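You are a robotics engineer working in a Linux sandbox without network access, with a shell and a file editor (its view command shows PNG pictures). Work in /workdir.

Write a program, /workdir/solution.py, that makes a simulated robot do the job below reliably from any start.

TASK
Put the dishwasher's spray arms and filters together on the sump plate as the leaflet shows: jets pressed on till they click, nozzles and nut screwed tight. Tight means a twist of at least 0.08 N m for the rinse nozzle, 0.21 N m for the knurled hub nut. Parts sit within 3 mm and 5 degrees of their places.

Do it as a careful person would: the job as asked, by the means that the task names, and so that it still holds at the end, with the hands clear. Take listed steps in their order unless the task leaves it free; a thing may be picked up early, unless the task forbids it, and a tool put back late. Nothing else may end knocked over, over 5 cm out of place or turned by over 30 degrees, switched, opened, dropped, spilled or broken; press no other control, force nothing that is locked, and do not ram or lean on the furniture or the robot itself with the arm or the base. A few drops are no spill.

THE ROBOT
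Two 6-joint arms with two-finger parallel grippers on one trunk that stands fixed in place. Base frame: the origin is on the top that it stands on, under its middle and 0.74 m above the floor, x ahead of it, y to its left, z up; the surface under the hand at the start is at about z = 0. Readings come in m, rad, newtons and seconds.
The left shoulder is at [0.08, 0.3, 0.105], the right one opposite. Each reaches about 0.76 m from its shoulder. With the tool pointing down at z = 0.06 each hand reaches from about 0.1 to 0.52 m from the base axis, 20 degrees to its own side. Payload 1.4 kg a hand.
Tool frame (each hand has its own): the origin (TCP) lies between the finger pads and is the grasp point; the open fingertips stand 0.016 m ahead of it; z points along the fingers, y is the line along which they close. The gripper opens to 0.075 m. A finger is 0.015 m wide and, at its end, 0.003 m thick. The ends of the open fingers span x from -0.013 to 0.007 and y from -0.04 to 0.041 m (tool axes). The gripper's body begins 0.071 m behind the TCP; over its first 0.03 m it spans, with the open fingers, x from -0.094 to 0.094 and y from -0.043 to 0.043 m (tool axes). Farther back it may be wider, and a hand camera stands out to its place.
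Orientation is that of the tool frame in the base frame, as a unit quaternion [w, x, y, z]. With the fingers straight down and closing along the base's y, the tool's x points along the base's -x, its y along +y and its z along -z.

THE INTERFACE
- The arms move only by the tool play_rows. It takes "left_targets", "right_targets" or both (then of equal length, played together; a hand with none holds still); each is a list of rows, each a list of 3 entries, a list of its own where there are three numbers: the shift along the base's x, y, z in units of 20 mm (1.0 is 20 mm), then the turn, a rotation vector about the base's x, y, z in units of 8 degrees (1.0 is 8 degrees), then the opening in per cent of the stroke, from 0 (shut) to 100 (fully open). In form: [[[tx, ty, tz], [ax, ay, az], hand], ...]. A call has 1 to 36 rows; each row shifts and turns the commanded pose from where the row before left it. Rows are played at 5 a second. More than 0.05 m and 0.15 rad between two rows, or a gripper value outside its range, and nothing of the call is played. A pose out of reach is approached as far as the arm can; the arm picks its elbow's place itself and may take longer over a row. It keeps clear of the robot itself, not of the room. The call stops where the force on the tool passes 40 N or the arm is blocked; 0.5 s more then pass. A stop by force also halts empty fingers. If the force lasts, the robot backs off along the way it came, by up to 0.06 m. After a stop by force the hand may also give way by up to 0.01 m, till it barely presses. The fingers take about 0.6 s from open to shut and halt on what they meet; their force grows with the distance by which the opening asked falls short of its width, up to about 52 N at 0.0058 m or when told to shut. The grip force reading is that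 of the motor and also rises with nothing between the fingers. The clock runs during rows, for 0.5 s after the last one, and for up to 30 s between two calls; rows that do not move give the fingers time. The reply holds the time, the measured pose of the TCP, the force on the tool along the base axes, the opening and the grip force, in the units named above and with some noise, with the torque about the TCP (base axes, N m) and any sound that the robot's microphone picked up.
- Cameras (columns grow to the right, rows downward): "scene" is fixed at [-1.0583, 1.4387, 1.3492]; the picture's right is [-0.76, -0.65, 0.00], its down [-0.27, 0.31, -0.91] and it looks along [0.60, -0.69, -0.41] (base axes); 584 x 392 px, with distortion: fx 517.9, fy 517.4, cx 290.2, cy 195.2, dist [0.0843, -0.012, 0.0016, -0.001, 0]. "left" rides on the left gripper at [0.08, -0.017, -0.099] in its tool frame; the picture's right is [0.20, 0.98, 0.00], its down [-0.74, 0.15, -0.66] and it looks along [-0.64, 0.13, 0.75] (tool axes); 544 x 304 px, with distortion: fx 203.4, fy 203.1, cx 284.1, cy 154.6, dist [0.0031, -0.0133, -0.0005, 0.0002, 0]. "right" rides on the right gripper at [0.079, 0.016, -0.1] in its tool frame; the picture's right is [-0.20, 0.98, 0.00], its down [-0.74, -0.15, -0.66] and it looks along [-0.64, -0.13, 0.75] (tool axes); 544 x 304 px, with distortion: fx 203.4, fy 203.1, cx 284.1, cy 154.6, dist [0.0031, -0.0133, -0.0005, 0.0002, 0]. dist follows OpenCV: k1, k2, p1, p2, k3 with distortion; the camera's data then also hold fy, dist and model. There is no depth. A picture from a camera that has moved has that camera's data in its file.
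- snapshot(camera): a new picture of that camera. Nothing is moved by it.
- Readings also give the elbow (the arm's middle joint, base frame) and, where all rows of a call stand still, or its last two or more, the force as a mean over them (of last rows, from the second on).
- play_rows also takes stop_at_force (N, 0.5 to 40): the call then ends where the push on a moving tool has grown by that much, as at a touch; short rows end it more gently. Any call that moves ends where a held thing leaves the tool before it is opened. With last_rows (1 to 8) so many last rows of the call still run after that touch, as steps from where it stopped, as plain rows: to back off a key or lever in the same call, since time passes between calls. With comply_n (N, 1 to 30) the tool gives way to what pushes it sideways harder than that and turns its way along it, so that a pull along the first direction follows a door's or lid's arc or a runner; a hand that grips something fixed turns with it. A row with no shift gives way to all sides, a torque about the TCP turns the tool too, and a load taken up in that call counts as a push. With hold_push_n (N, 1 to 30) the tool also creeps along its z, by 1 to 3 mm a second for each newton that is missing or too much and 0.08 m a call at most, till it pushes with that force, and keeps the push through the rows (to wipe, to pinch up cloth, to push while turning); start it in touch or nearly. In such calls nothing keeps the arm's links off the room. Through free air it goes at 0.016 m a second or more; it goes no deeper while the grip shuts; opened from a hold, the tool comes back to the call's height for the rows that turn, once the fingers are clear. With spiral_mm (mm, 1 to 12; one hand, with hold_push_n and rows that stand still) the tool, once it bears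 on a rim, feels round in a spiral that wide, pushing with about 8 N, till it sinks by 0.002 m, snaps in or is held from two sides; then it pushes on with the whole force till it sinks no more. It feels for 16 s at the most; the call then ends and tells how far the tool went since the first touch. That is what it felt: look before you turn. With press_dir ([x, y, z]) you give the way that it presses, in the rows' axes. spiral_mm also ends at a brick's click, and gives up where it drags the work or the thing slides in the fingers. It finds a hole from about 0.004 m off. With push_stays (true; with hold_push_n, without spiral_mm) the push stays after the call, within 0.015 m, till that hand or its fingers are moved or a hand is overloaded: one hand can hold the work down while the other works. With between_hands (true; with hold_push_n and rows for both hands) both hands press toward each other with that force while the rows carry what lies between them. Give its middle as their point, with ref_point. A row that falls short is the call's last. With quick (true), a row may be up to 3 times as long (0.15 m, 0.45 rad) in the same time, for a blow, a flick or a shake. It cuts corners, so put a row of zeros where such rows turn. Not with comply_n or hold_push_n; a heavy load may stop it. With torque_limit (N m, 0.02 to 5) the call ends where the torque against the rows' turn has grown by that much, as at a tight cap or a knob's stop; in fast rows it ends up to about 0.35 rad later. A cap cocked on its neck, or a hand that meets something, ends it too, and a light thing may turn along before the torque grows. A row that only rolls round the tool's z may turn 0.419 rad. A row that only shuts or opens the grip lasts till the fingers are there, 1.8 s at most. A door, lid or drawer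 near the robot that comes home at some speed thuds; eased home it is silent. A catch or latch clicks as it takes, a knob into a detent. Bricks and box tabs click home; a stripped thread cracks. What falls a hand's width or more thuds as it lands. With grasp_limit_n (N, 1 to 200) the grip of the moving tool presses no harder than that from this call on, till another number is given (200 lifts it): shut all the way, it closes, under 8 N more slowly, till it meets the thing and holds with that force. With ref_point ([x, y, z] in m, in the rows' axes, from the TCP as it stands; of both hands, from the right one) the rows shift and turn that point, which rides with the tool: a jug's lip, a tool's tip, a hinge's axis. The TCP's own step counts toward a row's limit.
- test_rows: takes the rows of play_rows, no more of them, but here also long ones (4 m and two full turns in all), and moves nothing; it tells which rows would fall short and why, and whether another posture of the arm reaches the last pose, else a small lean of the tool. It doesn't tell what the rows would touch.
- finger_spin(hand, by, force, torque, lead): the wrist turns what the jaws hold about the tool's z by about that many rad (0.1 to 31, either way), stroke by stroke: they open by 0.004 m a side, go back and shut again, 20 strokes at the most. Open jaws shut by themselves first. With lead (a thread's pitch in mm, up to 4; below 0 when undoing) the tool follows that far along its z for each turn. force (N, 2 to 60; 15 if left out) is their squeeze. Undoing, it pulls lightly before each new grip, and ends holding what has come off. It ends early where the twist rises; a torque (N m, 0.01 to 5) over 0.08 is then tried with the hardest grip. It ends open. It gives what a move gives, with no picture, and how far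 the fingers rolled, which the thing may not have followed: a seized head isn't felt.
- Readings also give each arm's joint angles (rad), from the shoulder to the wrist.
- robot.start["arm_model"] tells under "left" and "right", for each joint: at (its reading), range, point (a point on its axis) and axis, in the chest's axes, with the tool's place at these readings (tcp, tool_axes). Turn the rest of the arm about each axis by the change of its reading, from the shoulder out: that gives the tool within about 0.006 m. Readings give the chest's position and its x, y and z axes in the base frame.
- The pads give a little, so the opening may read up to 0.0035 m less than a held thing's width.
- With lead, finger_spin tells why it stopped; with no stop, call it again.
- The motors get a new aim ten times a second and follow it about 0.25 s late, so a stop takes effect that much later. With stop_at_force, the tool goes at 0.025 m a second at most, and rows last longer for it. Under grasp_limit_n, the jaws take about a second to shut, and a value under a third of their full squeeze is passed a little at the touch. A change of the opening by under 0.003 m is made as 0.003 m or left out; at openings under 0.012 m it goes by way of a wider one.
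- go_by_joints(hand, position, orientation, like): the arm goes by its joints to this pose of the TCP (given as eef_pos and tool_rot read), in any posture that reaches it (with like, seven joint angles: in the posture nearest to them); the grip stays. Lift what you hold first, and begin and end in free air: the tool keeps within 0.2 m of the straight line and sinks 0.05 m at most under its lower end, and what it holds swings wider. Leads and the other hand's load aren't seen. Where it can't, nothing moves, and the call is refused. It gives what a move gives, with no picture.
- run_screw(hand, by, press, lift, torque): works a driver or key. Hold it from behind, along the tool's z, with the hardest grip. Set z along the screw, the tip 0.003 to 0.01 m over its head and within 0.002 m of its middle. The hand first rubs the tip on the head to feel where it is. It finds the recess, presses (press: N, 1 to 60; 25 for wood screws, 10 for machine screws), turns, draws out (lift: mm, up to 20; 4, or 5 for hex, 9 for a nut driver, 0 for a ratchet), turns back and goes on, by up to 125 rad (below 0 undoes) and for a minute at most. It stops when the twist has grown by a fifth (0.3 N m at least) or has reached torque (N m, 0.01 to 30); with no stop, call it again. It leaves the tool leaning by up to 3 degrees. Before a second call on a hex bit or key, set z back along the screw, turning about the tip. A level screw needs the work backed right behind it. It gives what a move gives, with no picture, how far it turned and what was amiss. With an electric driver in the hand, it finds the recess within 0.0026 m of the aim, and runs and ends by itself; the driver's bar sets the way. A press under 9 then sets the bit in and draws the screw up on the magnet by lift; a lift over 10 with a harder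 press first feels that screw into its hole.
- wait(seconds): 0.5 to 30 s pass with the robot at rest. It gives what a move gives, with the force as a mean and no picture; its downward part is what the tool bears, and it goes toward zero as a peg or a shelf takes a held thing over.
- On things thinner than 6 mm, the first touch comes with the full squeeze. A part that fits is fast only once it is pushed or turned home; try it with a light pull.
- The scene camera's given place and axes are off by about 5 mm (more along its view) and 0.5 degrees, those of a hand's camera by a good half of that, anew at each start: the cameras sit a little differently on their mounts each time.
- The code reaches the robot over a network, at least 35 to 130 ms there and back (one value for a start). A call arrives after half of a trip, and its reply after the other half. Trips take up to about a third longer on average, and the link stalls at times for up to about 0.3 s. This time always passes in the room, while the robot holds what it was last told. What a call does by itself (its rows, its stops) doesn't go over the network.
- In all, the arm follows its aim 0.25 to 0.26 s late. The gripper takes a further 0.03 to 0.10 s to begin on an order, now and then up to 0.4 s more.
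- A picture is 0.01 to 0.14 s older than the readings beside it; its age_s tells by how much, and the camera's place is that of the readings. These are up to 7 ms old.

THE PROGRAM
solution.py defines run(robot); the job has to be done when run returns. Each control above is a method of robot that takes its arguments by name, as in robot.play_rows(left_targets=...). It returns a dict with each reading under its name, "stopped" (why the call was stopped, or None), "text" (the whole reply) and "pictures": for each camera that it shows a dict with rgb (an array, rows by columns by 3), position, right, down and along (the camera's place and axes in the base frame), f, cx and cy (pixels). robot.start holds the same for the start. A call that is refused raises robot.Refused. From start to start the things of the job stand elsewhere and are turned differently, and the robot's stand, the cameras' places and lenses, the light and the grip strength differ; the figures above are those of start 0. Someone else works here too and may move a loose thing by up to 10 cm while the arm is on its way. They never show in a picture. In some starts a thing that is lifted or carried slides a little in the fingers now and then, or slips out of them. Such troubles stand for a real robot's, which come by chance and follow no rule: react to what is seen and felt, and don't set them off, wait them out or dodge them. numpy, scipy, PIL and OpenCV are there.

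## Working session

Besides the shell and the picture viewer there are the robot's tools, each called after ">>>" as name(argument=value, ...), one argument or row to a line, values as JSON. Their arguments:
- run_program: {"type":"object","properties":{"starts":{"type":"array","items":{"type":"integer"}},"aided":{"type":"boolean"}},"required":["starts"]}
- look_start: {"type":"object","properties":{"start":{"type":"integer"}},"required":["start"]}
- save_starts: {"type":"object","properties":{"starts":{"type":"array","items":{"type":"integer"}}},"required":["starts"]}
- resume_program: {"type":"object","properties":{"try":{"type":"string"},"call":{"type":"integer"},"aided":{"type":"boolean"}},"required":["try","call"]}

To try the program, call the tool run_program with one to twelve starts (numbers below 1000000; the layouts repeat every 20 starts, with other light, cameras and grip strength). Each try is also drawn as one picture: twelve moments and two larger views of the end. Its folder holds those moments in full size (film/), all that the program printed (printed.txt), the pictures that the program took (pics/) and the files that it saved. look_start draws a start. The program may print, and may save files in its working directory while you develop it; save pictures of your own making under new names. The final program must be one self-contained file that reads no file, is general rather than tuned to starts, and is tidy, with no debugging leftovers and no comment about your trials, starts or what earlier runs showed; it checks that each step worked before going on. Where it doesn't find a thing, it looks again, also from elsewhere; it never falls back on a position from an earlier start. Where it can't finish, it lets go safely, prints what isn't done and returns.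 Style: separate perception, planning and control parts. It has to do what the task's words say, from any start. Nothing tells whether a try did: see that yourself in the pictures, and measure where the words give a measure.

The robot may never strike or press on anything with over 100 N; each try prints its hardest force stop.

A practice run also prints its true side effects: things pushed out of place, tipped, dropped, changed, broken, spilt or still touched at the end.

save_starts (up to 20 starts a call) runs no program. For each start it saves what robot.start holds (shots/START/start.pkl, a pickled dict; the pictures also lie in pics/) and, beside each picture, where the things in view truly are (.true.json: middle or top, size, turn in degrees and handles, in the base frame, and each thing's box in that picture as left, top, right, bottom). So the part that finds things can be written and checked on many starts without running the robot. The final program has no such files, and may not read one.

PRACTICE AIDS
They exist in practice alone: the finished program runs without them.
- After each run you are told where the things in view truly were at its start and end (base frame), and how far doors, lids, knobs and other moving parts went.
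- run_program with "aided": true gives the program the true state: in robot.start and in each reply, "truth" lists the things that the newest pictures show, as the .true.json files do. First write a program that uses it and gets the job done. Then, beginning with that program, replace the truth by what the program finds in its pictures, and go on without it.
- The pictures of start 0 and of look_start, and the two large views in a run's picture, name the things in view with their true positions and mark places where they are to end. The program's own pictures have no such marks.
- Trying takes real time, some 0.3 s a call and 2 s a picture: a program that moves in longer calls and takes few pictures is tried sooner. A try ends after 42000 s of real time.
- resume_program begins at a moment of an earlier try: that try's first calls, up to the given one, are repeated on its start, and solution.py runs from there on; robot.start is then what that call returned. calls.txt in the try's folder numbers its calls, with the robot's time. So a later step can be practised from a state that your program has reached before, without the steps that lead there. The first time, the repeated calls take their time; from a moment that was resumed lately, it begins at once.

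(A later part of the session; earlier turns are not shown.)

```bash
cd /workdir && cat src/50_finder.py src/60_planner.py
```

```text
# ======================================================================== perception: finding things

class View:
    """A picture of what lies within the radius of a point, searched for shapes that stand upright."""

    TILE = 120.     # within so wide a square a shape's outline changes little

    def __init__(self, picture, hand, centre, radius):
        self.scene, self.picture, self.hand, self.centre, self.radius = hand.scene, picture, hand, centre, radius
        self._camera, self._tool = (inverse(hand.base.pose()) @ frame.pose() for frame in (hand.camera, hand.tool))
        self._fingers = hand.fingers.shape

    @property
    def camera(self):
        return self.hand.base.pose() @ self._camera

    @property
    def fingers(self):
        return self._fingers, self.hand.base.pose() @ self._tool

    def shows(self, points):
        points = transform(inverse(self.camera), points)
        return self.picture.contains(self.picture.project(points)) & (length(points[..., :2]) < 1.6 * points[..., 2])

    def _scores(self, shape, places, yaws, edges, level):
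        """How well the edges and the colour of the shape match at each of these places."""
        view = inverse(self.camera)
        turns = np.swapaxes(view[:3, :3] @ Rotation.from_rotvec(yaws[:, None] * UP).as_matrix(), 1, 2).astype(np.float32)
        origins, edges = transform(view, places)[:, None].astype(np.float32), edges.astype(np.float32)
        points = edges[:, :3] @ turns + origins
        pixels = self.picture.project(points)
        along = self.picture.project(points + .2 * edges[:, 3:] @ turns) - pixels
        matches = self.picture.support(pixels, along[..., ::-1] * [1, -1], level).mean(1)
        patch = self.picture.project(shape.patch @ turns + origins)
        return matches * (.25 + .75 * self.picture.has_colour(patch, shape.colour).mean(1))

    def _outline(self, shape, where, count):
        """Some of the edges that the shape shows at this pose."""
        eye = transform(inverse(where), self.camera[:3, 3])
        edges = shape.edges(eye)
        edges = edges[~shape.hides(eye, edges[:, :3] - eye)]
        return edges[np.linspace(0, len(edges) - 1, min(count, len(edges))).astype(int)]

    def _sweep(self, shape, places):
        """Scores the shape at places that lie close together, in all its turns: rows of score, place and turn."""
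        large, centre = shape.reach > 50, places.mean(0)
        bearings = np.arctan2(*(np.vstack([places, centre]) - self.camera[:3, 3]).T[1::-1])
        swing = (bearings[:-1] - bearings[-1]) * (not large)
        for yaw in np.arange(0, shape.period or 1e-3, (4 if large else 20) * DEG):
            edges = self._outline(shape, upright(*centre, yaw), 90 if large else 50)
            yield np.c_[self._scores(shape, places, yaw + swing, edges, 1 + large), places, yaw + swing]

    def polish(self, shape, where):
        """The best pose near a rough one."""
        edges = self._outline(shape, where, 150)
        size = np.array([1, 1, 0, bool(shape.period) / shape.reach]) * (4 if shape.reach > 50 else 1.5)
        best = np.r_[where[:3, 3], yaw_of(where)]
        for level, scale in ((1, 1), (1, .6), (0, .4), (0, .2)):
            trials = best + self.scene.random.standard_normal((120, 4)) * size * scale
            best = trials[np.argsort(-self._scores(shape, trials[:, :3], trials[:, 3], edges, level))[:6]].mean(0)
        return upright(*best)

    def rate(self, shape, where, screens=()):
        """How well, from about 0 to 1, the shape matches at this pose, and how much of it can be seen there."""
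        sight = Sight(self.picture, self.camera, shape, where, [self.fingers, *screens])
        patch = transform(where, shape.patch)
        patch = patch[self.shows(patch) & ~self.fingers[0].hides(*Sight.rays(self.camera, self.fingers[1], patch))]
        colours = self.picture.has_colour(self.picture.project(transform(inverse(self.camera), patch)), shape.colour)
        return sight.match(self.picture, sight.points) * min(1, .2 + colours.sum() / max(len(colours), 1)), sight.share

    def find(self, shape, count):
        """The likeliest poses of the shape."""
        steps = np.arange(-self.radius, self.radius + 1, 7. if shape.reach > 50 else 2.)
        places = np.stack(np.meshgrid(steps, steps, 0), -1).reshape(-1, 3)
        places = self.scene.floor(self.centre + places[length(places) <= self.radius]) * [1, 1, shape not in FLOORS]
        places = places[self.shows(places + shape.height / 2 * UP)]
        if shape.colour != 'grey':
            spots = transform(inverse(self.camera), places[:, None] + shape.patch[::2] * [shape.reach < 50, 1, 1])
            places = places[self.picture.has_colour(self.picture.project(spots), shape.colour).mean(1) > .3]
        tiles = np.floor((places - self.centre) / self.TILE + .5) @ [100, 1, 0]
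        grid = np.vstack([np.zeros((0, 5))] + [rows[rows[:, 0] > .08] for tile in np.unique(tiles)
                                               for rows in self._sweep(shape, places[tiles == tile])])
        found = []
        while len(grid) and len(found) < count:
            best = grid[grid[:, 0].argmax(), 1:]
            found.append(self.polish(shape, upright(*best)))
            turned = np.abs(wrap(grid[:, 4] - best[3], shape.period or 1)) * shape.reach
            grid = grid[np.maximum(length(grid[:, 1:4] - best[:3]), turned) > min(shape.reach, 16)]
        return found


def overlaps(shape, where, other, there):
    """Whether two shapes at these poses would stand in each other's way."""
    if length(where[:2, 3] - there[:2, 3]) > shape.reach + other.reach:
        return False
    inner = transform(inverse(there) @ where, np.vstack([shape.points * [.8, .8, 1], shape.patch]))
    outer = transform(inverse(where) @ there, np.vstack([other.points * [.8, .8, 1], other.patch]))
    return min(other.distance(inner).min(), shape.distance(outer).min()) < -.5


def anchor(view, thing, unmoved):
    """Finds the plate or a tray in one picture, and by it the camera's place. Returns whether it is sure.

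    A thing that is unmoved since the other hand saw it also tells how the two arms stand to each other.
    """
    scene, hand, shape = view.scene, view.hand, thing.shape
    others = [(other.shape, other.pose()) for other in scene.things if other.shape in FLOORS and other is not thing]
    poses = [where for where in view.find(shape, 10)
             if not any(overlaps(shape, where, *other) for other in others)]
    before, deviation, results = scene.remember(), spread((12, 12, .1), (.05, .05, 4)), []
    for where in sorted(poses, key=lambda where: -np.prod(view.rate(shape, where)))[:6]:
        miss = untwist(inverse(thing.pose()) @ where)
        if unmoved and length(miss[:2]) < 45 and abs(miss[5]) < 8 * DEG:
            scene.constrain(thing, hand.camera, deviation + spread((0, 0, 99), (99, 99, 0)), miss)
        else:
            scene.stand(thing, where, deviation, hand.camera)
        for attempts in (2, 1):
            scene.observe(view.picture, hand, attempts)
        if thing.fit > .43 and thing.seen > .55:
            results.append((thing.fit * np.sqrt(thing.seen), scene.remember()))
        scene.recall(before)
    if results:
        scene.recall(max(results, key=lambda result: result[0])[1])
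    return bool(results)


class Find:
    """A place where a shape may be, rated over all the views that show it."""

    def __init__(self, shape, where, views, screens):
        self.shape, sightings = shape, []
        for view in views:
            if view.shows(transform(where, shape.patch)).any():
                there = view.polish(shape, where)
                match, share = view.rate(shape, there, screens)
                nearness = min(1, 330 / length(view.camera[:3, 3] - there[:3, 3]))
                sightings.append((match, (share * nearness) ** 2, there, view.hand))
        self.evidence = sum(weight for _, weight, *_ in sightings)
        self.rating = sum(match * weight for match, weight, *_ in sightings) / (self.evidence + .5)
        *_, self.pose, self.hand = max(sightings, key=lambda each: each[0] * each[1], default=(where, None))


def search(views, shapes, known):
    """The places where these shapes may be, clear of the known ones: for each, the best find of each shape."""
    finds = []
    for shape in dict.fromkeys(shapes):
        poses = []
        for where in (where for view in views for where in view.find(shape, shapes.count(shape) + 5)):
            again = any(length(where[:3, 3] - there[:3, 3]) < 6 and
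                        abs(wrap(yaw_of(where) - yaw_of(there), shape.period or 1e-3)) * shape.reach < 6 for there in poses)
            if not again and not any(overlaps(shape, where, *other) for other in known):
                poses.append(where)
        finds += [Find(shape, where, views, known) for where in poses]
    places = {}
    for find in sorted(finds, key=lambda find: -find.rating):
        best = next((best for best in places if overlaps(find.shape, find.pose, best.shape, best.pose)), find)
        places.setdefault(best, {}).setdefault(find.shape, find)
    return list(places.values())


def identify(scene, views, things):
    """Enters into the scene those of the missing things that the views show."""
    known = [(thing.shape, thing.pose()) for thing in scene.things if thing.shape is not TRAY]
    places = search(views, [thing.shape for thing in things], known)
    ratings = np.array([[place[thing.shape].rating if thing.shape in place else 0 for place in places]
                        for thing in things])
    for row, column in zip(*linear_sum_assignment(ratings, maximize=True)):
        if ratings[row, column] > .24:
            find = places[column][things[row].shape]
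            deviation = spread((2.5, 2.5, .3), (.1, .1, min(15, 200 / find.shape.reach) * bool(find.shape.period)))
            scene.stand(things[row], find.pose, deviation + 1e-4, find.hand.base)


# ======================================================================== planning

PAD = np.array([1., 0., 8.])    # where the pads hold a part, in the tool frame


def tool_pose(point, heading, lean):
    """The tool with its pads at the point, closing level, and leaning toward the heading. Takes arrays too."""
    heading, lean = np.broadcast_arrays(heading, lean)
    turn = Rotation.from_euler('ZY', np.stack([heading, np.pi - lean], -1).reshape(-1, 2)).as_matrix()
    result = np.zeros((*heading.shape, 4, 4))
    result[..., :3, :3], result[..., 3, 3] = turn.reshape(*heading.shape, 3, 3), 1
    result[..., :3, 3] = point - result[..., :3, :3] @ PAD
    return result


def heading_of(tool):
    return np.arctan2(-tool[..., 0, 1], tool[..., 1, 1])


def lean_of(tool):
    return np.arctan2(-tool[..., 2, 0], -tool[..., 2, 2])


def shifted(poses, shift):
    result = np.array(poses)
    result[..., :3, 3] += shift
    return result


class Grip:
    """How a kind of part is held: its width, how high the fingertips end, and how its flats repeat."""

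    def __init__(self, width, tips, period=0.):
        self.width, self.tips, self.period, self.opening = width, tips, period, width + 13

    def tools(self, where, heading, lean):
        height = self.tips + (FINGERTIP - PAD[2]) * np.cos(lean) + (7 - PAD[0]) * np.abs(np.sin(lean))
        return where @ tool_pose(np.multiply.outer(height, UP), heading - yaw_of(where), lean)

    def headings(self, where):
        return yaw_of(where) + np.arange(0, 2 * np.pi - 1e-6, self.period or 15 * DEG)


GRIPS = {CUP: Grip(15.2, 31), PIPE: Grip(23.2, 74), BUSH: Grip(31.8, 3), WASH_ARM: Grip(39.6, 3, np.pi),
         JET: Grip(15.8, 3), SLEEVE: Grip(25.2, 9), RINSE_ARM: Grip(29, 2.5, np.pi),
         NOZZLE: Grip(16.9, 2.5, np.pi / 3), COLLAR: Grip(27.6, 1.5), NUT: Grip(31, 4)}


class Thread:
    """How a part is screwed on. The twists, in newton metres, leave room for the joints' friction."""

    SWING = 60 * DEG    # each stroke turns the hand from so far one way to so far the other

    def __init__(self, turns, push, snug, tight, step):
        self.turn, self.push, self.snug, self.tight, self.step = turns * 2 * np.pi, push, snug, tight, step


THREADS = {NOZZLE: Thread(3, push=1, snug=.12, tight=.22, step=2 * DEG),
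           NUT: Thread(6, push=3, snug=.15, tight=.38, step=1.5 * DEG)}


class Seat:
    """Where a part belongs: a pose on another thing.

    The part enters straight down from `entry` above it, and comes to `rest` above it until it is fastened.
    The hand takes it down to `low`. A seat on a spray arm has that arm's own seat as its `carrier`.
    """

    def __init__(self, shape, on, local, entry, rest=0., low=-3., carrier=None):
        self.shape, self.on, self.local, self.carrier = shape, on, local, carrier
        self.entry, self.rest, self.low = entry, rest, low
        self.swing = Thread.SWING * (shape in THREADS)
        self.part, self.turned, self.done = None, 0., False

    def pose(self):
        return self.on.pose() @ self.local

    @property
    def misalignment(self):
        """How far the spray arm on this seat has to turn to point the right way."""
        return wrap(yaw_of(self.local) - yaw_of(self.part.local), np.pi)


class Plan:
    """Which hand takes a part, how it leans, and its headings when taking and when fitting the part."""

    def __init__(self, cost, part, side, lean, taking, fitting):
        self.cost, self.part, self.side, self.lean, self.taking, self.fitting = cost, part, side, lean, taking, fitting


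class Planner:
    LEANS = np.arange(0, 51, 5) * DEG
    ROOM = 18.  # kept from everything on the way
    SIGHTLINE = rotation([0, -25 * DEG, 0]) @ UP    # in the tool frame; the camera sees past the fingers this way

    def __init__(self, scene):
        self.scene, self.keep_out = scene, (UNSEEN, np.eye(4))

    def clearance(self, hand, tools, gap, ignoring=(), loaded=False):
        """How near the hand, and what it holds if loaded, comes to anything at each of these poses."""
        shape = hand_shapes(hand.side, gap)[1]
        load = [thing for thing in self.scene.things if thing.rides_on(hand.tool)]
        bodies = [(shape, tools)] + [(thing.shape, tools @ thing.local) for thing in load if loaded]
        obstacles = [self.keep_out] + [(thing.shape, thing.pose()) for thing in self.scene.things
                                       if thing not in load and thing not in ignoring]
        obstacles += [(hand_shapes(other.side, other.gap)[1], other.tool.pose())
                      for other in self.scene.hands.values() if other is not hand and loaded]
        obstacles += [(SHOULDER, upright(*other.kinematics.base[:2])) for other in self.scene.hands.values()]
        result = np.full(len(tools), 60.)
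        for body, poses in bodies:
            points = body.points @ np.swapaxes(poses[:, :3, :3], 1, 2) + poses[:, None, :3, 3]
            result = np.minimum(result, points[..., 2].min(1))
            low, high = points.min(1), points.max(1)
            for obstacle, where in obstacles:
                others = transform(where, obstacle.points)
                near = np.all((others.min(0) < high + 25) & (others.max(0) > low - 25), axis=1)
                if near.any():
                    inward = obstacle.distance(transform(inverse(where), points[near])).min(1)
                    outward = body.distance((others - poses[near, None, :3, 3]) @ poses[near, :3, :3]).min(1)
                    result[near] = np.min([result[near], inward, outward], axis=0)
        return result

    def _costs(self, hand, tools, rises, gap, ignoring=(), least_room=.5):
        """What speaks against each tool pose, which must also be reached when risen by each of the rises."""
        postures, margins = hand.posture_for(np.array([shifted(tools, rise * UP) for rise in rises]))
        margins, costs = margins.min(0), np.full(len(tools), np.inf)
        reach = length(tools[:, :2, 3] - hand.kinematics.base[:2])
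        able = margins > 2 * DEG
        if able.any():
            room = self.clearance(hand, shifted(tools[able], rises[0] * UP), gap, ignoring)
            costs[able] = (np.where(room > least_room, 3 / room.clip(.5, 10), np.inf) + 6 * DEG / margins[able].clip(0, .3)
                           + .5 * postures[0, able, 5] ** 2 + (reach[able] / 400) ** 2)
        return costs + (lean_of(tools) / (28 * DEG)) ** 2

    def _best_headings(self, hand, part, where, headings, rises, swing):
        """For each lean, the cost of holding the part at this pose with the best of the headings, and that heading."""
        grip = GRIPS[part.shape]
        heading, lean = (each.ravel() for each in np.meshgrid(headings, self.LEANS))
        costs = np.mean([self._costs(hand, grip.tools(where, heading + turn, lean), rises, grip.opening, [part])
                         for turn in {-swing, 0, swing}], axis=0).reshape(len(self.LEANS), -1)
        return costs.min(1), headings[costs.argmin(1)]

    def plans(self, parts, seat):
        """The ways to bring one of these parts to the seat, best first."""
        grip, plans = GRIPS[seat.shape], []
        headings = (Grip(0, 0) if seat.swing else grip).headings(seat.pose())
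        for side, hand in self.scene.hands.items():
            fitting_costs, fittings = self._best_headings(hand, seat.part or parts[0], seat.pose(), headings,
                                                          (max(seat.low, 0), seat.entry + 12), seat.swing)
            for part in parts if np.isfinite(fitting_costs).any() else ():
                costs, takings = (0, fittings + seat.swing) if part is seat.part else self._best_headings(
                    hand, part, part.pose(), grip.headings(part.pose()), (0, 30), 0)
                plans += [Plan(cost, part, side, *rest)
                          for cost, *rest in zip(costs + fitting_costs, self.LEANS, takings, fittings) if np.isfinite(cost)]
        return sorted(plans, key=lambda plan: plan.cost)

    def nudges(self, seats, axis, angle):
        """The ways to turn a spray arm about its axis with the fingers around the part on one of these seats."""
        plans = []
        for seat, (side, hand) in ((seat, each) for seat in seats for each in self.scene.hands.items()):
            grip, riders = GRIPS[seat.shape], [thing for thing in self.scene.things if thing.rides_on(seat.on)]
            along = yaw_of(seat.pose()) + np.array([-25, 0, 25, 155, 180, 205]) * DEG
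            heading, lean = (each.ravel() for each in np.meshgrid(along, self.LEANS))
            tools = grip.tools(seat.pose(), heading, lean)
            costs = (self._costs(hand, tools, (0, 30), grip.opening, [seat.part])
                     + self._costs(hand, turned(tools, axis, angle * UP), (0, 30), grip.opening, riders))
            plans += [Plan(cost, seat.part, side, *rest) for cost, *rest in zip(costs, lean, heading, heading + angle)
                      if np.isfinite(cost)]
        return sorted(plans, key=lambda plan: plan.cost)

    def views(self, hand, point):
        """Tool poses from which the camera looks down on the point, each from another side."""
        heading, lean, height = (each.ravel() for each in np.meshgrid(
            np.arange(24) * 15 * DEG, np.arange(0, 31, 10) * DEG, point[2] + np.array([135, 180])))
        tools = tool_pose(np.multiply.outer(height, UP), heading, lean)
        eyes, rays = (tools @ hand.camera.local)[:, :3, 3], tools[:, :3, :3] @ self.SIGHTLINE
        tools = shifted(tools, point - eyes - rays * ((point[2] - eyes[:, 2]) / rays[:, 2])[:, None])
        costs = self._costs(hand, tools, (0,), hand.gap, least_room=self.ROOM) + (height < point[2] + 150) * .3
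        costs[length(tools[:, :2, 3] - hand.kinematics.base[:2]) < 140] = np.inf
        while np.isfinite(costs).any():
            best = costs.argmin()
            yield tools[best]
            costs += 3 * np.exp(-(wrap(heading - heading[best]) / (35 * DEG)) ** 2)
            costs[best] = np.inf

    def _detours(self, hand, posture):
        """The posture itself, and others above it and nearer to the shoulder."""
        tool = hand.tool_at(posture)
        point, heading, lean = transform(tool, PAD), heading_of(tool), lean_of(tool)
        inward = np.r_[hand.kinematics.base[:2] - point[:2], 0]
        detours = [posture]
        for rise, back in ((20, 0), (45, 0), (80, 0), (120, 0), (170, 0), (40, .2), (90, .2), (150, .3)):
            tools = tool_pose(point + rise * UP + back * inward, heading, lean + np.arange(0, 41, 8) * DEG)
            postures, margins = hand.posture_for(tools, np.tile(posture, (len(tools), 1)))
            detours += list(postures[margins > DEG][:1])
        return detours

    def path(self, hand, goal):
        """Postures through which the hand, with what it holds, gets to the goal posture untouched."""
        start = hand.joints.posture
        ends = hand.tool_at(np.array([start, goal]))
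        end_room = self.clearance(hand, ends, hand.gap, loaded=True)
        known = {}

        def shortfall(a, b):
            key = a.tobytes() + b.tobytes()
            if key not in known:
                tools = hand.tool_at(np.linspace(a, b, int(length(b - a) / .03) + 3))
                wanted = (end_room - 1 + .15 * length(tools[:, None, :3, 3] - ends[:, :3, 3])).min(1)
                known[key] = (wanted.clip(None, self.ROOM) - self.clearance(hand, tools, hand.gap, loaded=True)).max()
            return known[key]

        routes = [(start, a, b, goal) for a in self._detours(hand, start) for b in self._detours(hand, goal)]
        for route in sorted(routes, key=lambda route: length(np.diff(route, axis=0)).sum()):
            if all(shortfall(route[i], route[i + 1]) <= 0 for i in (0, 2, 1)):
                return [b for a, b in zip(route, route[1:]) if a is not b] or [goal]
        raise Trouble('there is no free way for the %s hand' % hand.side)
```

```bash
cd /workdir && cat src/70_control.py src/80_station.py
```

```text
# ======================================================================== control

class Link:
    """The robot's interface. Every reading that comes back is passed on to the scene."""

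    def __init__(self, robot, scene):
        self.robot, self.scene, self.reply, self.clicks = robot, scene, None, 0
        self._take(robot.start)

    def _take(self, reply):
        self.reply = reply
        self.clicks += 'heard: snap' in reply['text']
        for side, hand in self.scene.hands.items():
            hand.follow(hand.kinematics.read(reply, side), 1000 * reply[side + '_finger_gap'])

    def play(self, side, rows, **options):
        """Plays rows on one arm, and returns why they were cut short, if they were."""
        try:
            self._take(self.robot.play_rows(**{side + '_targets': rows}, **options))
        except self.robot.Refused as refusal:
            return 'was refused: %s' % refusal
        return self.reply['stopped']

    def picture(self, side):
        return Picture(self.robot.snapshot(camera=side)['pictures'][side])


class Snug(Trouble):
    """A turn ended early because the twist against it rose."""


class Friction:
    """Learns how far each joint trails its command, and how far the command lies from where it is thought to."""

    def __init__(self):
        self.lags = np.array([4.5, 7, 6, 4, 4, 4]) / 1000
        self.covariance = np.diag(np.r_[spread(2, .3), np.full(6, 1.5e-3)] ** 2)

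    def expect(self, posture, commands):
        """Where the joints come to rest, and which way each last slid."""
        ways = np.zeros(6)
        for command in commands:
            reached = posture.clip(command - self.lags, command + self.lags)
            ways, posture = np.where(reached == posture, ways, np.sign(reached - posture)), reached
        return posture, ways

    def doubt(self, deviation):
        self.covariance += np.diag(np.r_[deviation, np.full(6, 1.5e-4)] ** 2)

    def learn(self, jacobian, ways, miss):
        """Takes in by how much the joints missed, and returns the error of the commanded pose."""
        rows = np.hstack([np.linalg.inv(jacobian), -np.diag(ways)]) * np.abs(ways)[:, None]
        expected = rows @ self.covariance @ rows.T + np.eye(6) * 1.8e-3 ** 2
        surprise = max(1, (miss * np.abs(ways)) @ np.linalg.solve(expected, miss * np.abs(ways)) / 16)
        gain = self.covariance @ rows.T @ np.linalg.inv(expected) / surprise
        self.covariance -= gain @ rows @ self.covariance
        change = gain @ miss
        self.lags = (self.lags + change[6:]).clip(.001, .016)
        return change[:3], change[3:6]


class Arm:
    """Moves one soft arm, leading each joint by as much as its friction holds it back."""

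    STIFFNESS = np.array([80, 80, 80, 10, 10, 10]) * 1000     # in newton millimetres a radian
    STROKE = 75.

    def __init__(self, link, side):
        self.link, self.side, self.hand = link, side, link.scene.hands[side]
        self.kinematics, self.friction = self.hand.kinematics, Friction()
        self.command, self.opening = self.kinematics.tool(self.posture), self.STROKE

    @property
    def posture(self):
        return self.hand.joints.posture

    @property
    def tool(self):
        return self.hand.tool.pose()

    @property
    def twist(self):
        """The torque against turning clockwise about the upright axis, in newton metres."""
        return self.link.reply[self.side + '_torque'][2]

    def _send(self, commands, **options):
        """Plays a row, or as many as it takes, for each commanded pose."""
        rows = []
        for command in commands:
            shift, turn = difference(command, self.command)
            count = int(max(length(shift) / 48, length(turn) / .145)) + 1
            rows += count * [[(shift / count / 20).tolist(), (turn / count / (8 * DEG)).tolist(),
                              self.opening / self.STROKE * 100]]
            self.command = command
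        for first in range(0, len(rows), 36):
            stop = self.link.play(self.side, rows[first:first + 36], **options)
            if stop:
                self.command = self.kinematics.tool(self.posture)
                self.friction.doubt(spread(3, .5))
                raise (Snug if 'torque grew' in stop else Trouble)('the %s arm %s' % (self.side, stop))

    def play(self, postures, free=True, **options):
        """Commands these postures, and returns how far the tool ends from where friction alone would leave it."""
        expected, ways = self.friction.expect(self.posture, postures)
        self.friction.doubt(spread(1, .1) * np.sqrt(.02 + length(expected - self.posture)))
        self._send(list(self.kinematics.tool(np.array(postures))), **options)
        reached = self.kinematics.tool(self.posture)
        if free:
            jacobian = self.kinematics.jacobian(self.posture, reached[:3, 3])
            self.command = moved(self.command, *self.friction.learn(jacobian, ways, self.posture - expected))
        return reached[:3, 3] - self.kinematics.tool(expected)[:3, 3]

    def _led(self, posture, start):
        return posture + self.friction.lags * np.clip((posture - start) / .0015, -1, 1)

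    def travel(self, postures, stride=35.):
        """Passes through the postures and eases into the last."""
        commands = [self.posture]
        for posture in postures:
            start, end = commands[-1], self._led(posture, commands[-1])
            tools = self.kinematics.tool(np.linspace(start, end, 9))
            shift = length(np.diff(tools[:, :3, 3], axis=0)).max() * 8
            turn = length(rotation_vector(tools[1:, :3, :3] @ np.swapaxes(tools[:-1, :3, :3], 1, 2))).max() * 8
            commands += list(np.linspace(start, end, int(max(shift / stride, turn / .125)) + 2)[1:])
        last, before = commands.pop(), commands[-1]
        self.play(commands[1:] + [before + share * (last - before) for share in (.65, .92, 1)])

    def posture_for(self, goal):
        posture, margin = self.hand.posture_for(goal, self.posture)
        if margin < 0:
            raise Trouble('the %s arm cannot reach far enough' % self.side)
        return posture

    def follow(self, goals, force=0., free=False, **options):
        """Takes the tool through these poses, a row for each, while its pads push down with the force."""
        postures = [self.posture] + [self.posture_for(goal) for goal in goals]
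        commands = []
        for i, posture in enumerate(postures[1:]):
            true = posture + self.hand.joints.offsets
            jacobian = self.kinematics.jacobian(true, transform(self.kinematics.tool(true), PAD))
            commands.append(self._led(posture, postures[max(0, i - 2)]) - force * jacobian[2] / self.STIFFNESS)
        return self.play(commands + commands[-1:], free, **options)

    def glide(self, goal, stride=8., free=True, **options):
        """Moves the tool straight to the goal; returns the miss as `play` does."""
        start = self.tool
        shift, turn = difference(goal, start)
        shares = np.linspace(0, 1, int(max(length(shift) / stride, length(turn) / .1)) + 2)[1:]
        return self.follow([moved(start, share * shift, share * turn) for share in shares], free=free, **options)

    def settle(self, goal, tolerance=.4, tries=6, free=True):
        """Brings the pads to within the tolerance of the goal, sideways, and about twice that in height."""
        for _ in range(tries):
            miss = transform(self.tool, PAD) - transform(goal, PAD)
            if length(miss * [1, 1, .4]) < tolerance and length(difference(goal, self.tool)[1]) < 1.5 * tolerance * DEG:
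                break
            self.glide(goal, free=free)

    def open(self, gap):
        self.opening = min(gap, self.STROKE)
        self._send([self.command] * 2)

    def shut(self):
        self.opening = 0.
        self._send([self.command] * 3)

    def relax(self):
        """Stops pressing on whatever the tool touches."""
        self.glide(self.tool, free=False)

    def lift(self, height):
        """Rises straight up by the height, or by as much of it as the arm can reach."""
        goals = np.array([shifted(self.tool, share * height * UP) for share in (1, .8, .6, .4, .2, 0)])
        margins = self.hand.posture_for(goals, np.tile(self.posture, (len(goals), 1)))[1]
        self.glide(goals[np.argmax(margins > DEG / 2)], 12., free=False)


# ======================================================================== the job: looking and getting about

SHIFTED = spread((6, 6, 0), (0, 0, 4))          # how far a thing may have been pushed on the table
TIPPED = spread((1, .5, 1), (.5, 4, 1))         # how far a spray arm may give way under a part
SLID = spread((3, .1, 3), (.3, 5, .3))          # how far a part may have slid between the pads


class Station:
    """The two arms, and what they know of the things on the table."""

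    MIDDLE = np.array([310., 0, 0])     # of the table between the two arms

    def __init__(self, robot):
        self.scene = Scene(robot.start)
        self.link, self.planner = Link(robot, self.scene), Planner(self.scene)
        self.arms = {side: Arm(self.link, side) for side in self.scene.hands}
        for side, hand in self.scene.hands.items():
            self.scene.observe(Picture(robot.start['pictures'][side]), hand)

    def go(self, arm, goal):
        posture, margin = arm.hand.posture_for(goal)
        if margin < 0:
            raise Trouble('the %s arm cannot reach far enough' % arm.side)
        arm.travel(self.planner.path(arm.hand, posture))
        if length(arm.tool[:3, 3] - goal[:3, 3]) > 20:
            raise Trouble('the %s arm did not get to its goal' % arm.side)

    def park(self, arm):
        outward = np.sign(arm.kinematics.base[1])
        goal = tool_pose(arm.kinematics.base + [120, 150 * outward, 95], 50 * DEG * outward, 20 * DEG)
        if length(arm.tool[:3, 3] - goal[:3, 3]) > 30:
            self.go(arm, goal)

    def use(self, side):
        """One arm, once the other is out of its way."""
        self.park(self.arms['left' if side == 'right' else 'right'])
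        return self.arms[side]

    def look(self, arm, attempts=1):
        picture = self.link.picture(arm.side)
        self.scene.observe(picture, arm.hand, attempts)
        return picture

    def shows(self, picture, arm, thing, deviation):
        """Whether the picture bears out that the thing is in its place, or within the deviation of it."""
        if thing.fit < .27:
            self.scene.reconsider(picture, arm.hand, thing, deviation)
        return thing.fit > .17

    def level(self, seat, turn=0., doubt=5.):
        """Takes the spray arm on this seat to lie level again, and to have turned by about so much."""
        where = upright(*seat.local[:3, 3], yaw_of(seat.part.local) + turn)
        self.scene.put(seat.part, seat.on, where, spread(.3, (.3, .3, doubt)))

    def shows_spray_arm(self, picture, arm, seat):
        """Whether the picture shows the spray arm on this seat, however far it has turned."""
        if seat.part.fit < .33 or seat.part.seen < .1:
            view, turns = View(picture, arm.hand, seat.part.place, 0), np.arange(-90, 90, 1.5) * DEG
            before, fit, where = self.scene.remember(), seat.part.fit * (seat.part.seen >= .1), seat.part.pose()
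            matches = [view.rate(seat.shape, upright(*where[:3, 3], yaw_of(where) + turn)) for turn in turns]
            self.level(seat, turns[np.argmax([match * share ** .3 for match, share in matches])], 2.)
            self.scene.observe(picture, arm.hand, 2)
            if seat.part.fit < fit:
                self.scene.recall(before)
        return seat.part.fit > .25 and seat.part.seen > 0

    def tour(self, arm, point):
        """Pictures of a point, from one side after another."""
        if arm.opening:
            arm.open(arm.STROKE)
        for goal in self.planner.views(arm.hand, point):
            try:
                self.go(arm, goal)
            except Trouble:
                continue
            yield self.link.picture(arm.side)

    def find_base(self, arm, thing, centre, radius, unmoved=False):
        """Finds the plate or a tray, and checks it from a second side."""
        tour = self.tour(arm, centre)
        if not any(anchor(View(picture, arm.hand, centre, radius), thing, unmoved) for picture in islice(tour, 6)):
            raise Trouble('the %s is not to be found' % thing.shape.name)
        for picture in islice(tour, 1):
            self.scene.observe(picture, arm.hand, 2)

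    def _views(self, centre, radius, count):
        arm, views = self.use('left' if centre[1] > 0 else 'right'), []
        for picture in islice(self.tour(arm, centre), count):
            self.scene.observe(picture, arm.hand, 2)
            views.append(View(picture, arm.hand, centre, radius))
        return views

    def seek(self, things, spots, radius=130):
        """Looks for missing things around these spots first, and then all over the table."""
        elsewhere = [np.array([x, y, 0.]) for x in (220, 400) for y in range(-540, 541, 180)]
        elsewhere.sort(key=lambda point: length(np.array(spots) - point).min())
        for centres, radius, count in [(spots, radius, 4)] + [([point], 130, 3) for point in elsewhere]:
            views = [view for centre in centres for view in self._views(centre * [1, 1, 0], radius, count)]
            identify(self.scene, views, things)
            things = [thing for thing in things if thing not in self.scene.things]
            if not things:
                return
        raise Trouble('not to be found: ' + ', '.join(thing.shape.name for thing in things))

    def survey(self, plate, parts):
        """Finds the plate, the tray on either side of it, and the parts."""
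        trays = []
        for side, outward in (('left', 1), ('right', -1)):
            arm = self.use(side)
            self.find_base(arm, plate, plate.place if trays else self.MIDDLE, 200, unmoved=bool(trays))
            trays.insert(0, Thing(self.scene, TRAY))
            self.find_base(arm, trays[0], plate.place + [0, 310 * outward, 0], 150)
        self.seek(parts, [tray.place for tray in trays], 200)
        across = trays[1].place - trays[0].place
        self.planner.keep_out = LEAFLET, upright(*trays[0].place + across / 2, np.arctan2(-across[0], across[1]))
```

```bash
cd /workdir && cat src/85_fitting.py src/90_job.py
```

```text
# ======================================================================== the job: fitting one part

class Moved(Trouble):
    """The plate is not where it was."""


class Fitting:
    """One hand takes one part, brings it to its seat and fastens it there."""

    AIMS = (0, 0, 2, -2, 4, -4)     # along the camera's line of sight, in which places are least certain

    def __init__(self, station, plan, seat):
        self.station, self.scene, self.arm = station, station.scene, station.use(plan.side)
        self.plan, self.part, self.seat, self.grip = plan, plan.part, seat, GRIPS[seat.shape]
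        self.clicks, self.taken_at = station.link.clicks, None

    @property
    def rise(self):
        """How far above its seat the part is."""
        return transform(inverse(self.seat.pose()), self.part.place)[2]

    @property
    def held(self):
        return self.part.parent is self.arm.hand.tool

    def _grasping(self, heading, rise=0.):
        return shifted(self.grip.tools(self.part.pose(), heading, self.plan.lean), rise * UP)

    def _holding(self, rise, aim=(0, 0, 0)):
        """The tool's pose at which the part that it holds stands over its seat."""
        where = self.seat.pose() @ upright(*np.add(aim, rise * UP))
        turn = self.plan.fitting + self.seat.swing - heading_of(where @ inverse(self.part.local))
        long = self.part.shape.reach > 50
        return where @ upright(yaw=turn - long * wrap(turn, np.pi)) @ inverse(self.part.local)

    def _look_at_seat(self):
        station, seat, picture = self.station, self.seat, self.station.look(self.arm)
        if not (station.shows_spray_arm(picture, self.arm, seat.carrier) if seat.carrier else
                station.shows(picture, self.arm, seat.on, SHIFTED)):
            raise Moved('the %s is not where it was' % seat.on.shape.name)
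        return picture

    def _note_touch(self):
        """What the seat is on may have moved; a spray arm as far as the fingers have carried a part on it."""
        if self.seat.carrier:
            x, y, _ = transform(inverse(self.seat.on.pose()), transform(self.arm.tool, PAD))
            self.station.level(self.seat.carrier, np.arctan(y / x) * (self.part is self.seat.part))
        else:
            self.scene.loosen(self.seat.on, SHIFTED / 12)

    def _check_part(self):
        """Makes sure that the part, and what stands around it, is where it was."""
        picture = self._look_at_seat() if self.part is self.seat.part else self.station.look(self.arm)
        near = [thing for thing in self.scene.things if thing.parent is None and thing.shape not in FLOORS
                and thing.seen > .75 and length(thing.place - self.part.place) < 110 and thing.fit < .1]
        for thing in dict.fromkeys([self.part] + near):
            if not self.station.shows(picture, self.arm, thing, SHIFTED):
                self.scene.lose(thing)
                raise Trouble('the %s is not where it was' % thing.shape.name)

    def _shut(self):
        self.arm.shut()
        if not -3 < self.arm.hand.gap - self.grip.width < 2.5:
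            raise Trouble('the fingers did not get hold of the %s' % self.part.shape.name)

    def _look_at_grip(self):
        """Finds where the part is in the shut fingers. That it is midway between them tells how far away it is."""
        part, tool = self.part, self.arm.hand.tool
        self.scene.loosen(part, spread(1.5, (0, 0, 3 * bool(self.grip.period))))
        on_axis = transform(inverse(part.pose()), transform(tool.pose(), PAD)) * UP
        aside = transform(inverse(tool.pose()) @ part.pose(), on_axis)[1]
        self.scene.constrain(tool, part, spread((99, .1, 99), 99), np.array([0, aside, 0, 0, 0, 0]))
        self.station.look(self.arm)

    def take(self):
        arm, part = self.arm, self.part
        turn = self.plan.taking - yaw_of(part.pose())

        def grasp(rise=0.):
            return self._grasping(yaw_of(part.pose()) + turn if self.grip.period else self.plan.taking, rise)

        arm.open(self.grip.opening)
        self.station.go(arm, grasp(30))
        self._check_part()
        if self.station.planner.clearance(arm.hand, grasp()[None], self.grip.opening, [part])[0] < -.5:
            raise Trouble('there is no room to take the %s' % part.shape.name)
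        above = part.shape.height - self.grip.tips + 5
        arm.glide(grasp(above))
        self._check_part()
        arm.settle(grasp(above), 1.2, 3)
        if arm.glide(grasp())[2] > 7:
            raise Trouble('the fingers met something beside the %s' % part.shape.name)
        for again in (True, True, False):
            arm.settle(grasp(), .8, 4)
            self._shut()
            self._look_at_grip()
            if not again or length(transform(arm.tool, PAD) - transform(grasp(), PAD)) < 3:
                break
            arm.open(self.grip.opening)
        self.scene.reparent(part, arm.hand.tool)
        self.taken_at = arm.tool

    def _check_approach(self):
        """Makes sure of the seat, and of how the part sits in the fingers."""
        if self.arm.hand.gap < self.grip.width - 4:
            raise Trouble('the %s slipped out of the fingers' % self.part.shape.name)
        self.scene.reconsider(self._look_at_seat(), self.arm.hand, self.part, SLID, inverse(self.part.local) @ pose(place=PAD))

    def _caught(self, aim):
        """Whether the part has stayed above where it was lowered to."""
        if not self.seat.carrier:
            return self.rise > aim + 5.5 + 2 * (aim < 0)
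        before = self.scene.remember()
        self.scene.loosen(self.seat.on, TIPPED)
        self.station.look(self.arm, 2)
        rise = self.rise
        self.scene.recall(before)
        return rise > 5.2

    def _feel_round(self, rise, aim):
        angles = np.linspace(0, 4 * np.pi, 21)[1:]
        circle = np.minimum(angles / 3, 2.2)[:, None] * np.c_[np.cos(angles), np.sin(angles), 0 * angles]
        self.arm.follow([self._holding(rise, aim + step) for step in [*circle, circle[-1] / 2, np.zeros(3)]])

    def _lower(self, aim):
        """Lowers the part as far as it goes, feeling round where it catches. Returns whether it got down."""
        rise = self.seat.entry + 3
        while rise > self.seat.low:
            rise = max(rise - 12, self.seat.low)
            self.arm.glide(self._holding(rise, aim), 3., free=False)
            if self.part.shape is NUT:
                self._feel_round(rise, aim)
            elif self._caught(rise):
                self._feel_round(rise, aim)
                if self._caught(rise):
                    return False
        return True

    def insert(self):
        arm, seat = self.arm, self.seat
        arm.lift(28)
        self.station.go(arm, self._holding(seat.entry + 12))
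        self._check_approach()
        for aim in self.AIMS:
            aim = rotation((self.plan.fitting + seat.swing - yaw_of(seat.pose())) * UP) @ [aim, 0, 0]
            arm.glide(self._holding(seat.entry + 3, aim))
            for _ in range(1 + (seat.shape is NOZZLE)):
                self.station.look(arm)
                arm.settle(self._holding(seat.entry + 3, aim), tries=5)
            if self._lower(aim):
                break
            arm.glide(self._holding(seat.entry + 5, aim), 3., free=False)
            self._note_touch()
            self._check_approach()
            if self.rise < 5.2:
                arm.glide(shifted(arm.tool, (self.rise - seat.entry - 5) * UP), 3., free=False)
                break
        else:
            raise Trouble('the %s does not go onto its seat' % seat.shape.name)
        seat.part = self.part

    def press(self):
        """Presses a jet on until it clicks. The hand follows the wash arm, which tips under the push."""
        arm, level, support = self.arm, self._holding(self.seat.rest), self.seat.on.pose()
        outward = np.sign(self.seat.local[0, 3])
        tipped = turned(level, transform(support, [12 * outward, 0, 8.5]), 5.5 * DEG * outward * support[:3, 1])
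        arm.glide(tipped, 3., free=False)
        drift = np.zeros(3)
        for force in range(6, 37, 3):
            drift = drift * [1, 1, 0] + (transform(arm.tool, PAD) - transform(tipped, PAD)) * [-.5, -.5, 1]
            arm.follow([shifted(tipped, drift)], force)
            if self.station.link.clicks > self.clicks:
                break
        for share in (.5, 0):
            arm.follow([shifted(tipped, drift)], share * force)
        arm.glide(level, 4., free=False)
        arm.settle(level, .8, 2, free=False)
        if self.station.link.clicks == self.clicks:
            raise Trouble('the wash jet did not click')

    def _arc(self, start, end, step):
        """The tool's poses as it turns about the part, between two angles from the middle of its swing."""
        return [self._grasping(self.plan.fitting + angle)
                for angle in np.linspace(start, end, int(abs(end - start) / step) + 2)[1:]]

    @property
    def _angle(self):
        return wrap(heading_of(self.arm.tool) - self.plan.fitting)

    def _stroke(self, thread):
        """Turns the part through one swing of the hand, and returns the twist if it has come tight."""
        pace = 7.5 if self.seat.turned + 2.4 * thread.SWING < thread.turn else 3.5
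        try:
            self.arm.follow(self._arc(self._angle, -thread.SWING, pace * DEG), thread.push, torque_limit=thread.snug)
        except Snug:
            for goal in self._arc(self._angle, -thread.SWING - 2 * DEG, thread.step):
                self.arm.follow([goal], thread.push)
                if self.arm.twist > thread.tight:
                    twist = self.arm.twist
                    self.arm.relax()
                    return twist
        return None

    def _carry_back(self, tolerance):
        """Turns a spray arm, by the part that the fingers hold on it, to where it should point."""
        angle = np.clip(self.seat.carrier.misalignment, -25 * DEG, 25 * DEG) if self.seat.carrier else 0
        if abs(angle) > tolerance:
            turns = np.linspace(0, angle, int(abs(angle) / (3 * DEG)) + 2)[1:]
            self.arm.follow([turned(self.arm.tool, self.seat.on.place, turn * UP) for turn in turns])
            self._note_touch()

    def screw(self):
        """Screws the part on stroke by stroke until it is tight, and returns the twist that it took."""
        arm, seat, thread = self.arm, self.seat, THREADS[self.part.shape]
        while seat.turned < 1.5 * thread.turn:
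            self._settle_on_seat(seat.rest * max(1 - seat.turned / thread.turn, 0))
            self._carry_back(4 * DEG)
            start, twist = self._angle, self._stroke(thread)
            seat.turned += start - self._angle
            self._note_touch()
            if twist:
                self._carry_back(DEG)
                self._settle_on_seat(0)
                return twist
            arm.open(self.grip.width + 9)
            arm.follow(self._arc(self._angle, thread.SWING, 8 * DEG), free=True)
            self._look_at_seat()
            arm.settle(self._grasping(self.plan.fitting + thread.SWING), 1.2, 2)
            self._shut()
        raise Trouble('the %s does not come tight' % seat.shape.name)

    def _settle_on_seat(self, rise):
        """From now on the part, which the fingers are around, is taken to ride on its seat."""
        yaw = heading_of(self.arm.tool) if self.part.shape is NOZZLE else yaw_of(self.part.pose())
        self.scene.put(self.part, self.seat.on, self.seat.local @ upright(z=rise, yaw=yaw - yaw_of(self.seat.pose())),
                       spread((.3, .3, .5), (.7, .7, 4 * bool(self.grip.period))))

    def let_go(self):
        """Opens the fingers and lifts them clear."""
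        self.arm.relax()
        self.arm.open(max(self.grip.width + 9, self.arm.opening))
        if self.part is self.seat.part:
            if self.held:
                self._settle_on_seat(0)
            self._note_touch()
            self.arm.lift(max(self.seat.entry + 8 - max(self.seat.low, 0), 25))
        else:
            if self.held:
                self.scene.lose(self.part)
            self.arm.lift(28)

    def confirm(self):
        """Makes sure that the part sits in its place."""
        picture = self.station.look(self.arm, 2)
        if self.seat.carrier:
            self.station.shows_spray_arm(picture, self.arm, self.seat.carrier)
        elif self.part.shape is not NUT:
            self.scene.reconsider(picture, self.arm.hand, self.part, spread((2, 2, 5), (4, 4, 4)))
            miss = inverse(self.seat.pose()) @ self.part.pose()
            if length(miss[:3, 3]) > 3.5 or tilt_of(miss) > 7 * DEG:
                self.seat.part = None
                self.scene.reparent(self.part, None)
                raise Trouble('the %s does not sit right' % self.part.shape.name)

    def put_back(self):
        """Sets a part that has not got onto its seat down where it came from."""
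        arm, part = self.arm, self.part
        if self.held and part is not self.seat.part:
            arm.shut()
            if arm.hand.gap > self.grip.width - 4:
                if length(part.place[:2] - self.seat.pose()[:2, 3]) < 15:
                    arm.lift(max(self.seat.entry + 12 - self.rise, 0))
                self.station.go(arm, shifted(self.taken_at, 28 * UP))
                arm.glide(shifted(self.taken_at, -UP), 4., free=False)
                self.scene.stand(part, upright(*self.scene.floor(part.place), yaw_of(part.pose())),
                                 spread((1.5, 1.5, .3), (.1, .1, 3)), arm.hand.tool)


# ======================================================================== the job: the leaflet's steps

def leaflet(plate, wash_arm, rinse_arm):
    """The seats, in the order of the leaflet's steps. Nozzles go on so that the rinse arm stays balanced."""
    def on_spindle(shape, z, yaw=0., **more):
        return Seat(shape, plate, upright(0, 0, z, yaw), SPINDLE_TOP - z, **more)

    wash, rinse = on_spindle(WASH_ARM, 64, 90 * DEG), on_spindle(RINSE_ARM, 106, 35 * DEG)
    return [*(Seat(CUP, plate, upright(*place, 8), 12) for place in SEATS),
            Seat(PIPE, plate, upright(*SOCKET, 8), 19),
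            on_spindle(BUSH, 52, low=8),
            wash,
            *(Seat(JET, wash_arm, upright(side * x, 0, 17.6), 8, rest=1, low=1.5, carrier=wash)
              for side in (1, -1) for x in JET_STUDS),
            on_spindle(SLEEVE, 82),
            rinse,
            *(Seat(NOZZLE, rinse_arm, upright(side * x, 0, 13.7), 8, rest=2, low=1.5, carrier=rinse)
              for x in NOZZLE_STUDS for side in (1, -1)),
            on_spindle(COLLAR, 121),
            on_spindle(NUT, 129, rest=8, low=3)]


class Job:
    TRIES = 5

    def __init__(self, robot):
        self.station = Station(robot)
        self.scene, self.planner = self.station.scene, self.station.planner
        self.plate, wash_arm, rinse_arm = (Thing(self.scene, shape) for shape in (PLATE, WASH_ARM, RINSE_ARM))
        self.seats = leaflet(self.plate, wash_arm, rinse_arm)
        self.parts = [{WASH_ARM: wash_arm, RINSE_ARM: rinse_arm}.get(seat.shape) or Thing(self.scene, seat.shape)
                      for seat in self.seats]
        self.spray_seats = [seat for seat in self.seats if seat.shape in (WASH_ARM, RINSE_ARM)]

    def persist(self, step, seat):
        """Tries a step until it works; before each new try, what has gone missing is found again."""
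        for tries_left in reversed(range(self.TRIES)):
            try:
                self.find_missing()
                return step(seat)
            except Trouble as trouble:
                if not tries_left:
                    raise
                print('Trying again, because %s.' % trouble)
                if isinstance(trouble, Moved):
                    side = 'left' if self.plate.place[1] > 0 else 'right'
                    self.station.find_base(self.station.use(side), self.plate, self.plate.place, 130)

    def find_missing(self):
        for part in self.parts:
            if part not in self.scene.things:
                for seat in self.seats:
                    if seat.part is part:
                        seat.part, seat.turned = None, 0.
                self.station.seek([part], [part.place])

    def fill(self, seat):
        """Brings a part to the seat, unless one is on it already, and fastens it."""
        seated = [other.part for other in self.seats]
        parts = [seat.part] if seat.part else [part for part in self.parts if part.shape is seat.shape and part not in seated]
        plans = self.planner.plans(parts, seat)
        if not plans:
            raise Trouble('no hand can bring a %s to its seat' % seat.shape.name)
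        fitting = Fitting(self.station, plans[0], seat)
        try:
            fitting.take()
            if not seat.part:
                fitting.insert()
            if seat.shape is JET:
                fitting.press()
            elif seat.shape in THREADS:
                print('The %s is tight at %.2f N m.' % (seat.shape.name, fitting.screw()))
        except Trouble:
            fitting.put_back()
            raise
        finally:
            fitting.let_go()
        fitting.confirm()
        seat.done = True

    def align(self, seat):
        """Turns a spray arm until it points as the leaflet shows, with the fingers loosely around its last part."""
        ends = sorted((other for other in self.seats if other.on is seat.part), key=lambda end: -abs(end.local[0, 3]))[:2]
        for _ in range(4):
            if abs(seat.misalignment) < 1.5 * DEG:
                return
            plans = self.planner.nudges(ends, seat.part.place, np.clip(seat.misalignment, -20 * DEG, 20 * DEG))
            if not plans:
                break
            self.nudge(seat, plans[0])
        if abs(seat.misalignment) > 3 * DEG:
            raise Trouble('the %s does not point the right way' % seat.shape.name)

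    def nudge(self, seat, plan):
        arm, grip, cage = self.station.use(plan.side), GRIPS[plan.part.shape], 2 * plan.part.shape.reach + 2

        def around(rise=0.):
            return shifted(grip.tools(plan.part.pose(), plan.taking, plan.lean), rise * UP)

        arm.open(grip.opening)
        self.station.go(arm, around(30))
        if not self.station.shows_spray_arm(self.station.look(arm), arm, seat):
            raise Moved('the %s is not where it was' % seat.shape.name)
        arm.glide(around(20))
        self.station.look(arm)
        arm.glide(around(2))
        arm.settle(around(2), .8, 3)
        arm.open(cage)
        angle = np.clip(seat.misalignment, -20 * DEG, 20 * DEG)
        play = np.sign(angle) * (cage - grip.width) / 2.5 / abs(plan.part.local[0, 3])
        arm.follow([turned(around(2), seat.part.place, turn * UP)
                    for turn in np.linspace(0, angle + play, int(abs(angle) / DEG) + 4)[1:]])
        arm.open(grip.opening)
        self.station.level(seat, angle, 3.)
        arm.lift(25)
        self.station.look(arm, 2)

    def inspect(self):
        """Looks the work over from both sides, and notes how the spray arms point."""
        for side in self.station.arms:
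            arm = self.station.use(side)
            for picture in islice(self.station.tour(arm, self.plate.place + 60 * UP), 2):
                for seat in self.spray_seats:
                    self.station.level(seat, doubt=2.)
                self.scene.observe(picture, arm.hand, 2)
                for seat in self.spray_seats:
                    self.station.shows_spray_arm(picture, arm, seat)

    def assemble(self):
        self.station.survey(self.plate, self.parts)
        for seat in self.seats:
            if seat.shape in (SLEEVE, COLLAR):
                self.persist(self.align, self.spray_seats[seat.shape is COLLAR])
            self.persist(self.fill, seat)
        self.inspect()
        for seat in self.spray_seats:
            self.persist(self.align, seat)

    def withdraw(self):
        """Takes both hands clear of the work."""
        for arm in self.station.arms.values():
            try:
                self.station.park(arm)
            except Trouble as trouble:
                print('A hand stays where it is, because %s.' % trouble)


def run(robot):
    job = Job(robot)
    try:
        job.assemble()
        print('Everything is fitted.')
    except Trouble as trouble:
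        print('Stopped, because %s.' % trouble)
        print('Not done:', ', '.join(seat.shape.name for seat in job.seats if not seat.done) or 'pointing the spray arms')
    job.withdraw()
```

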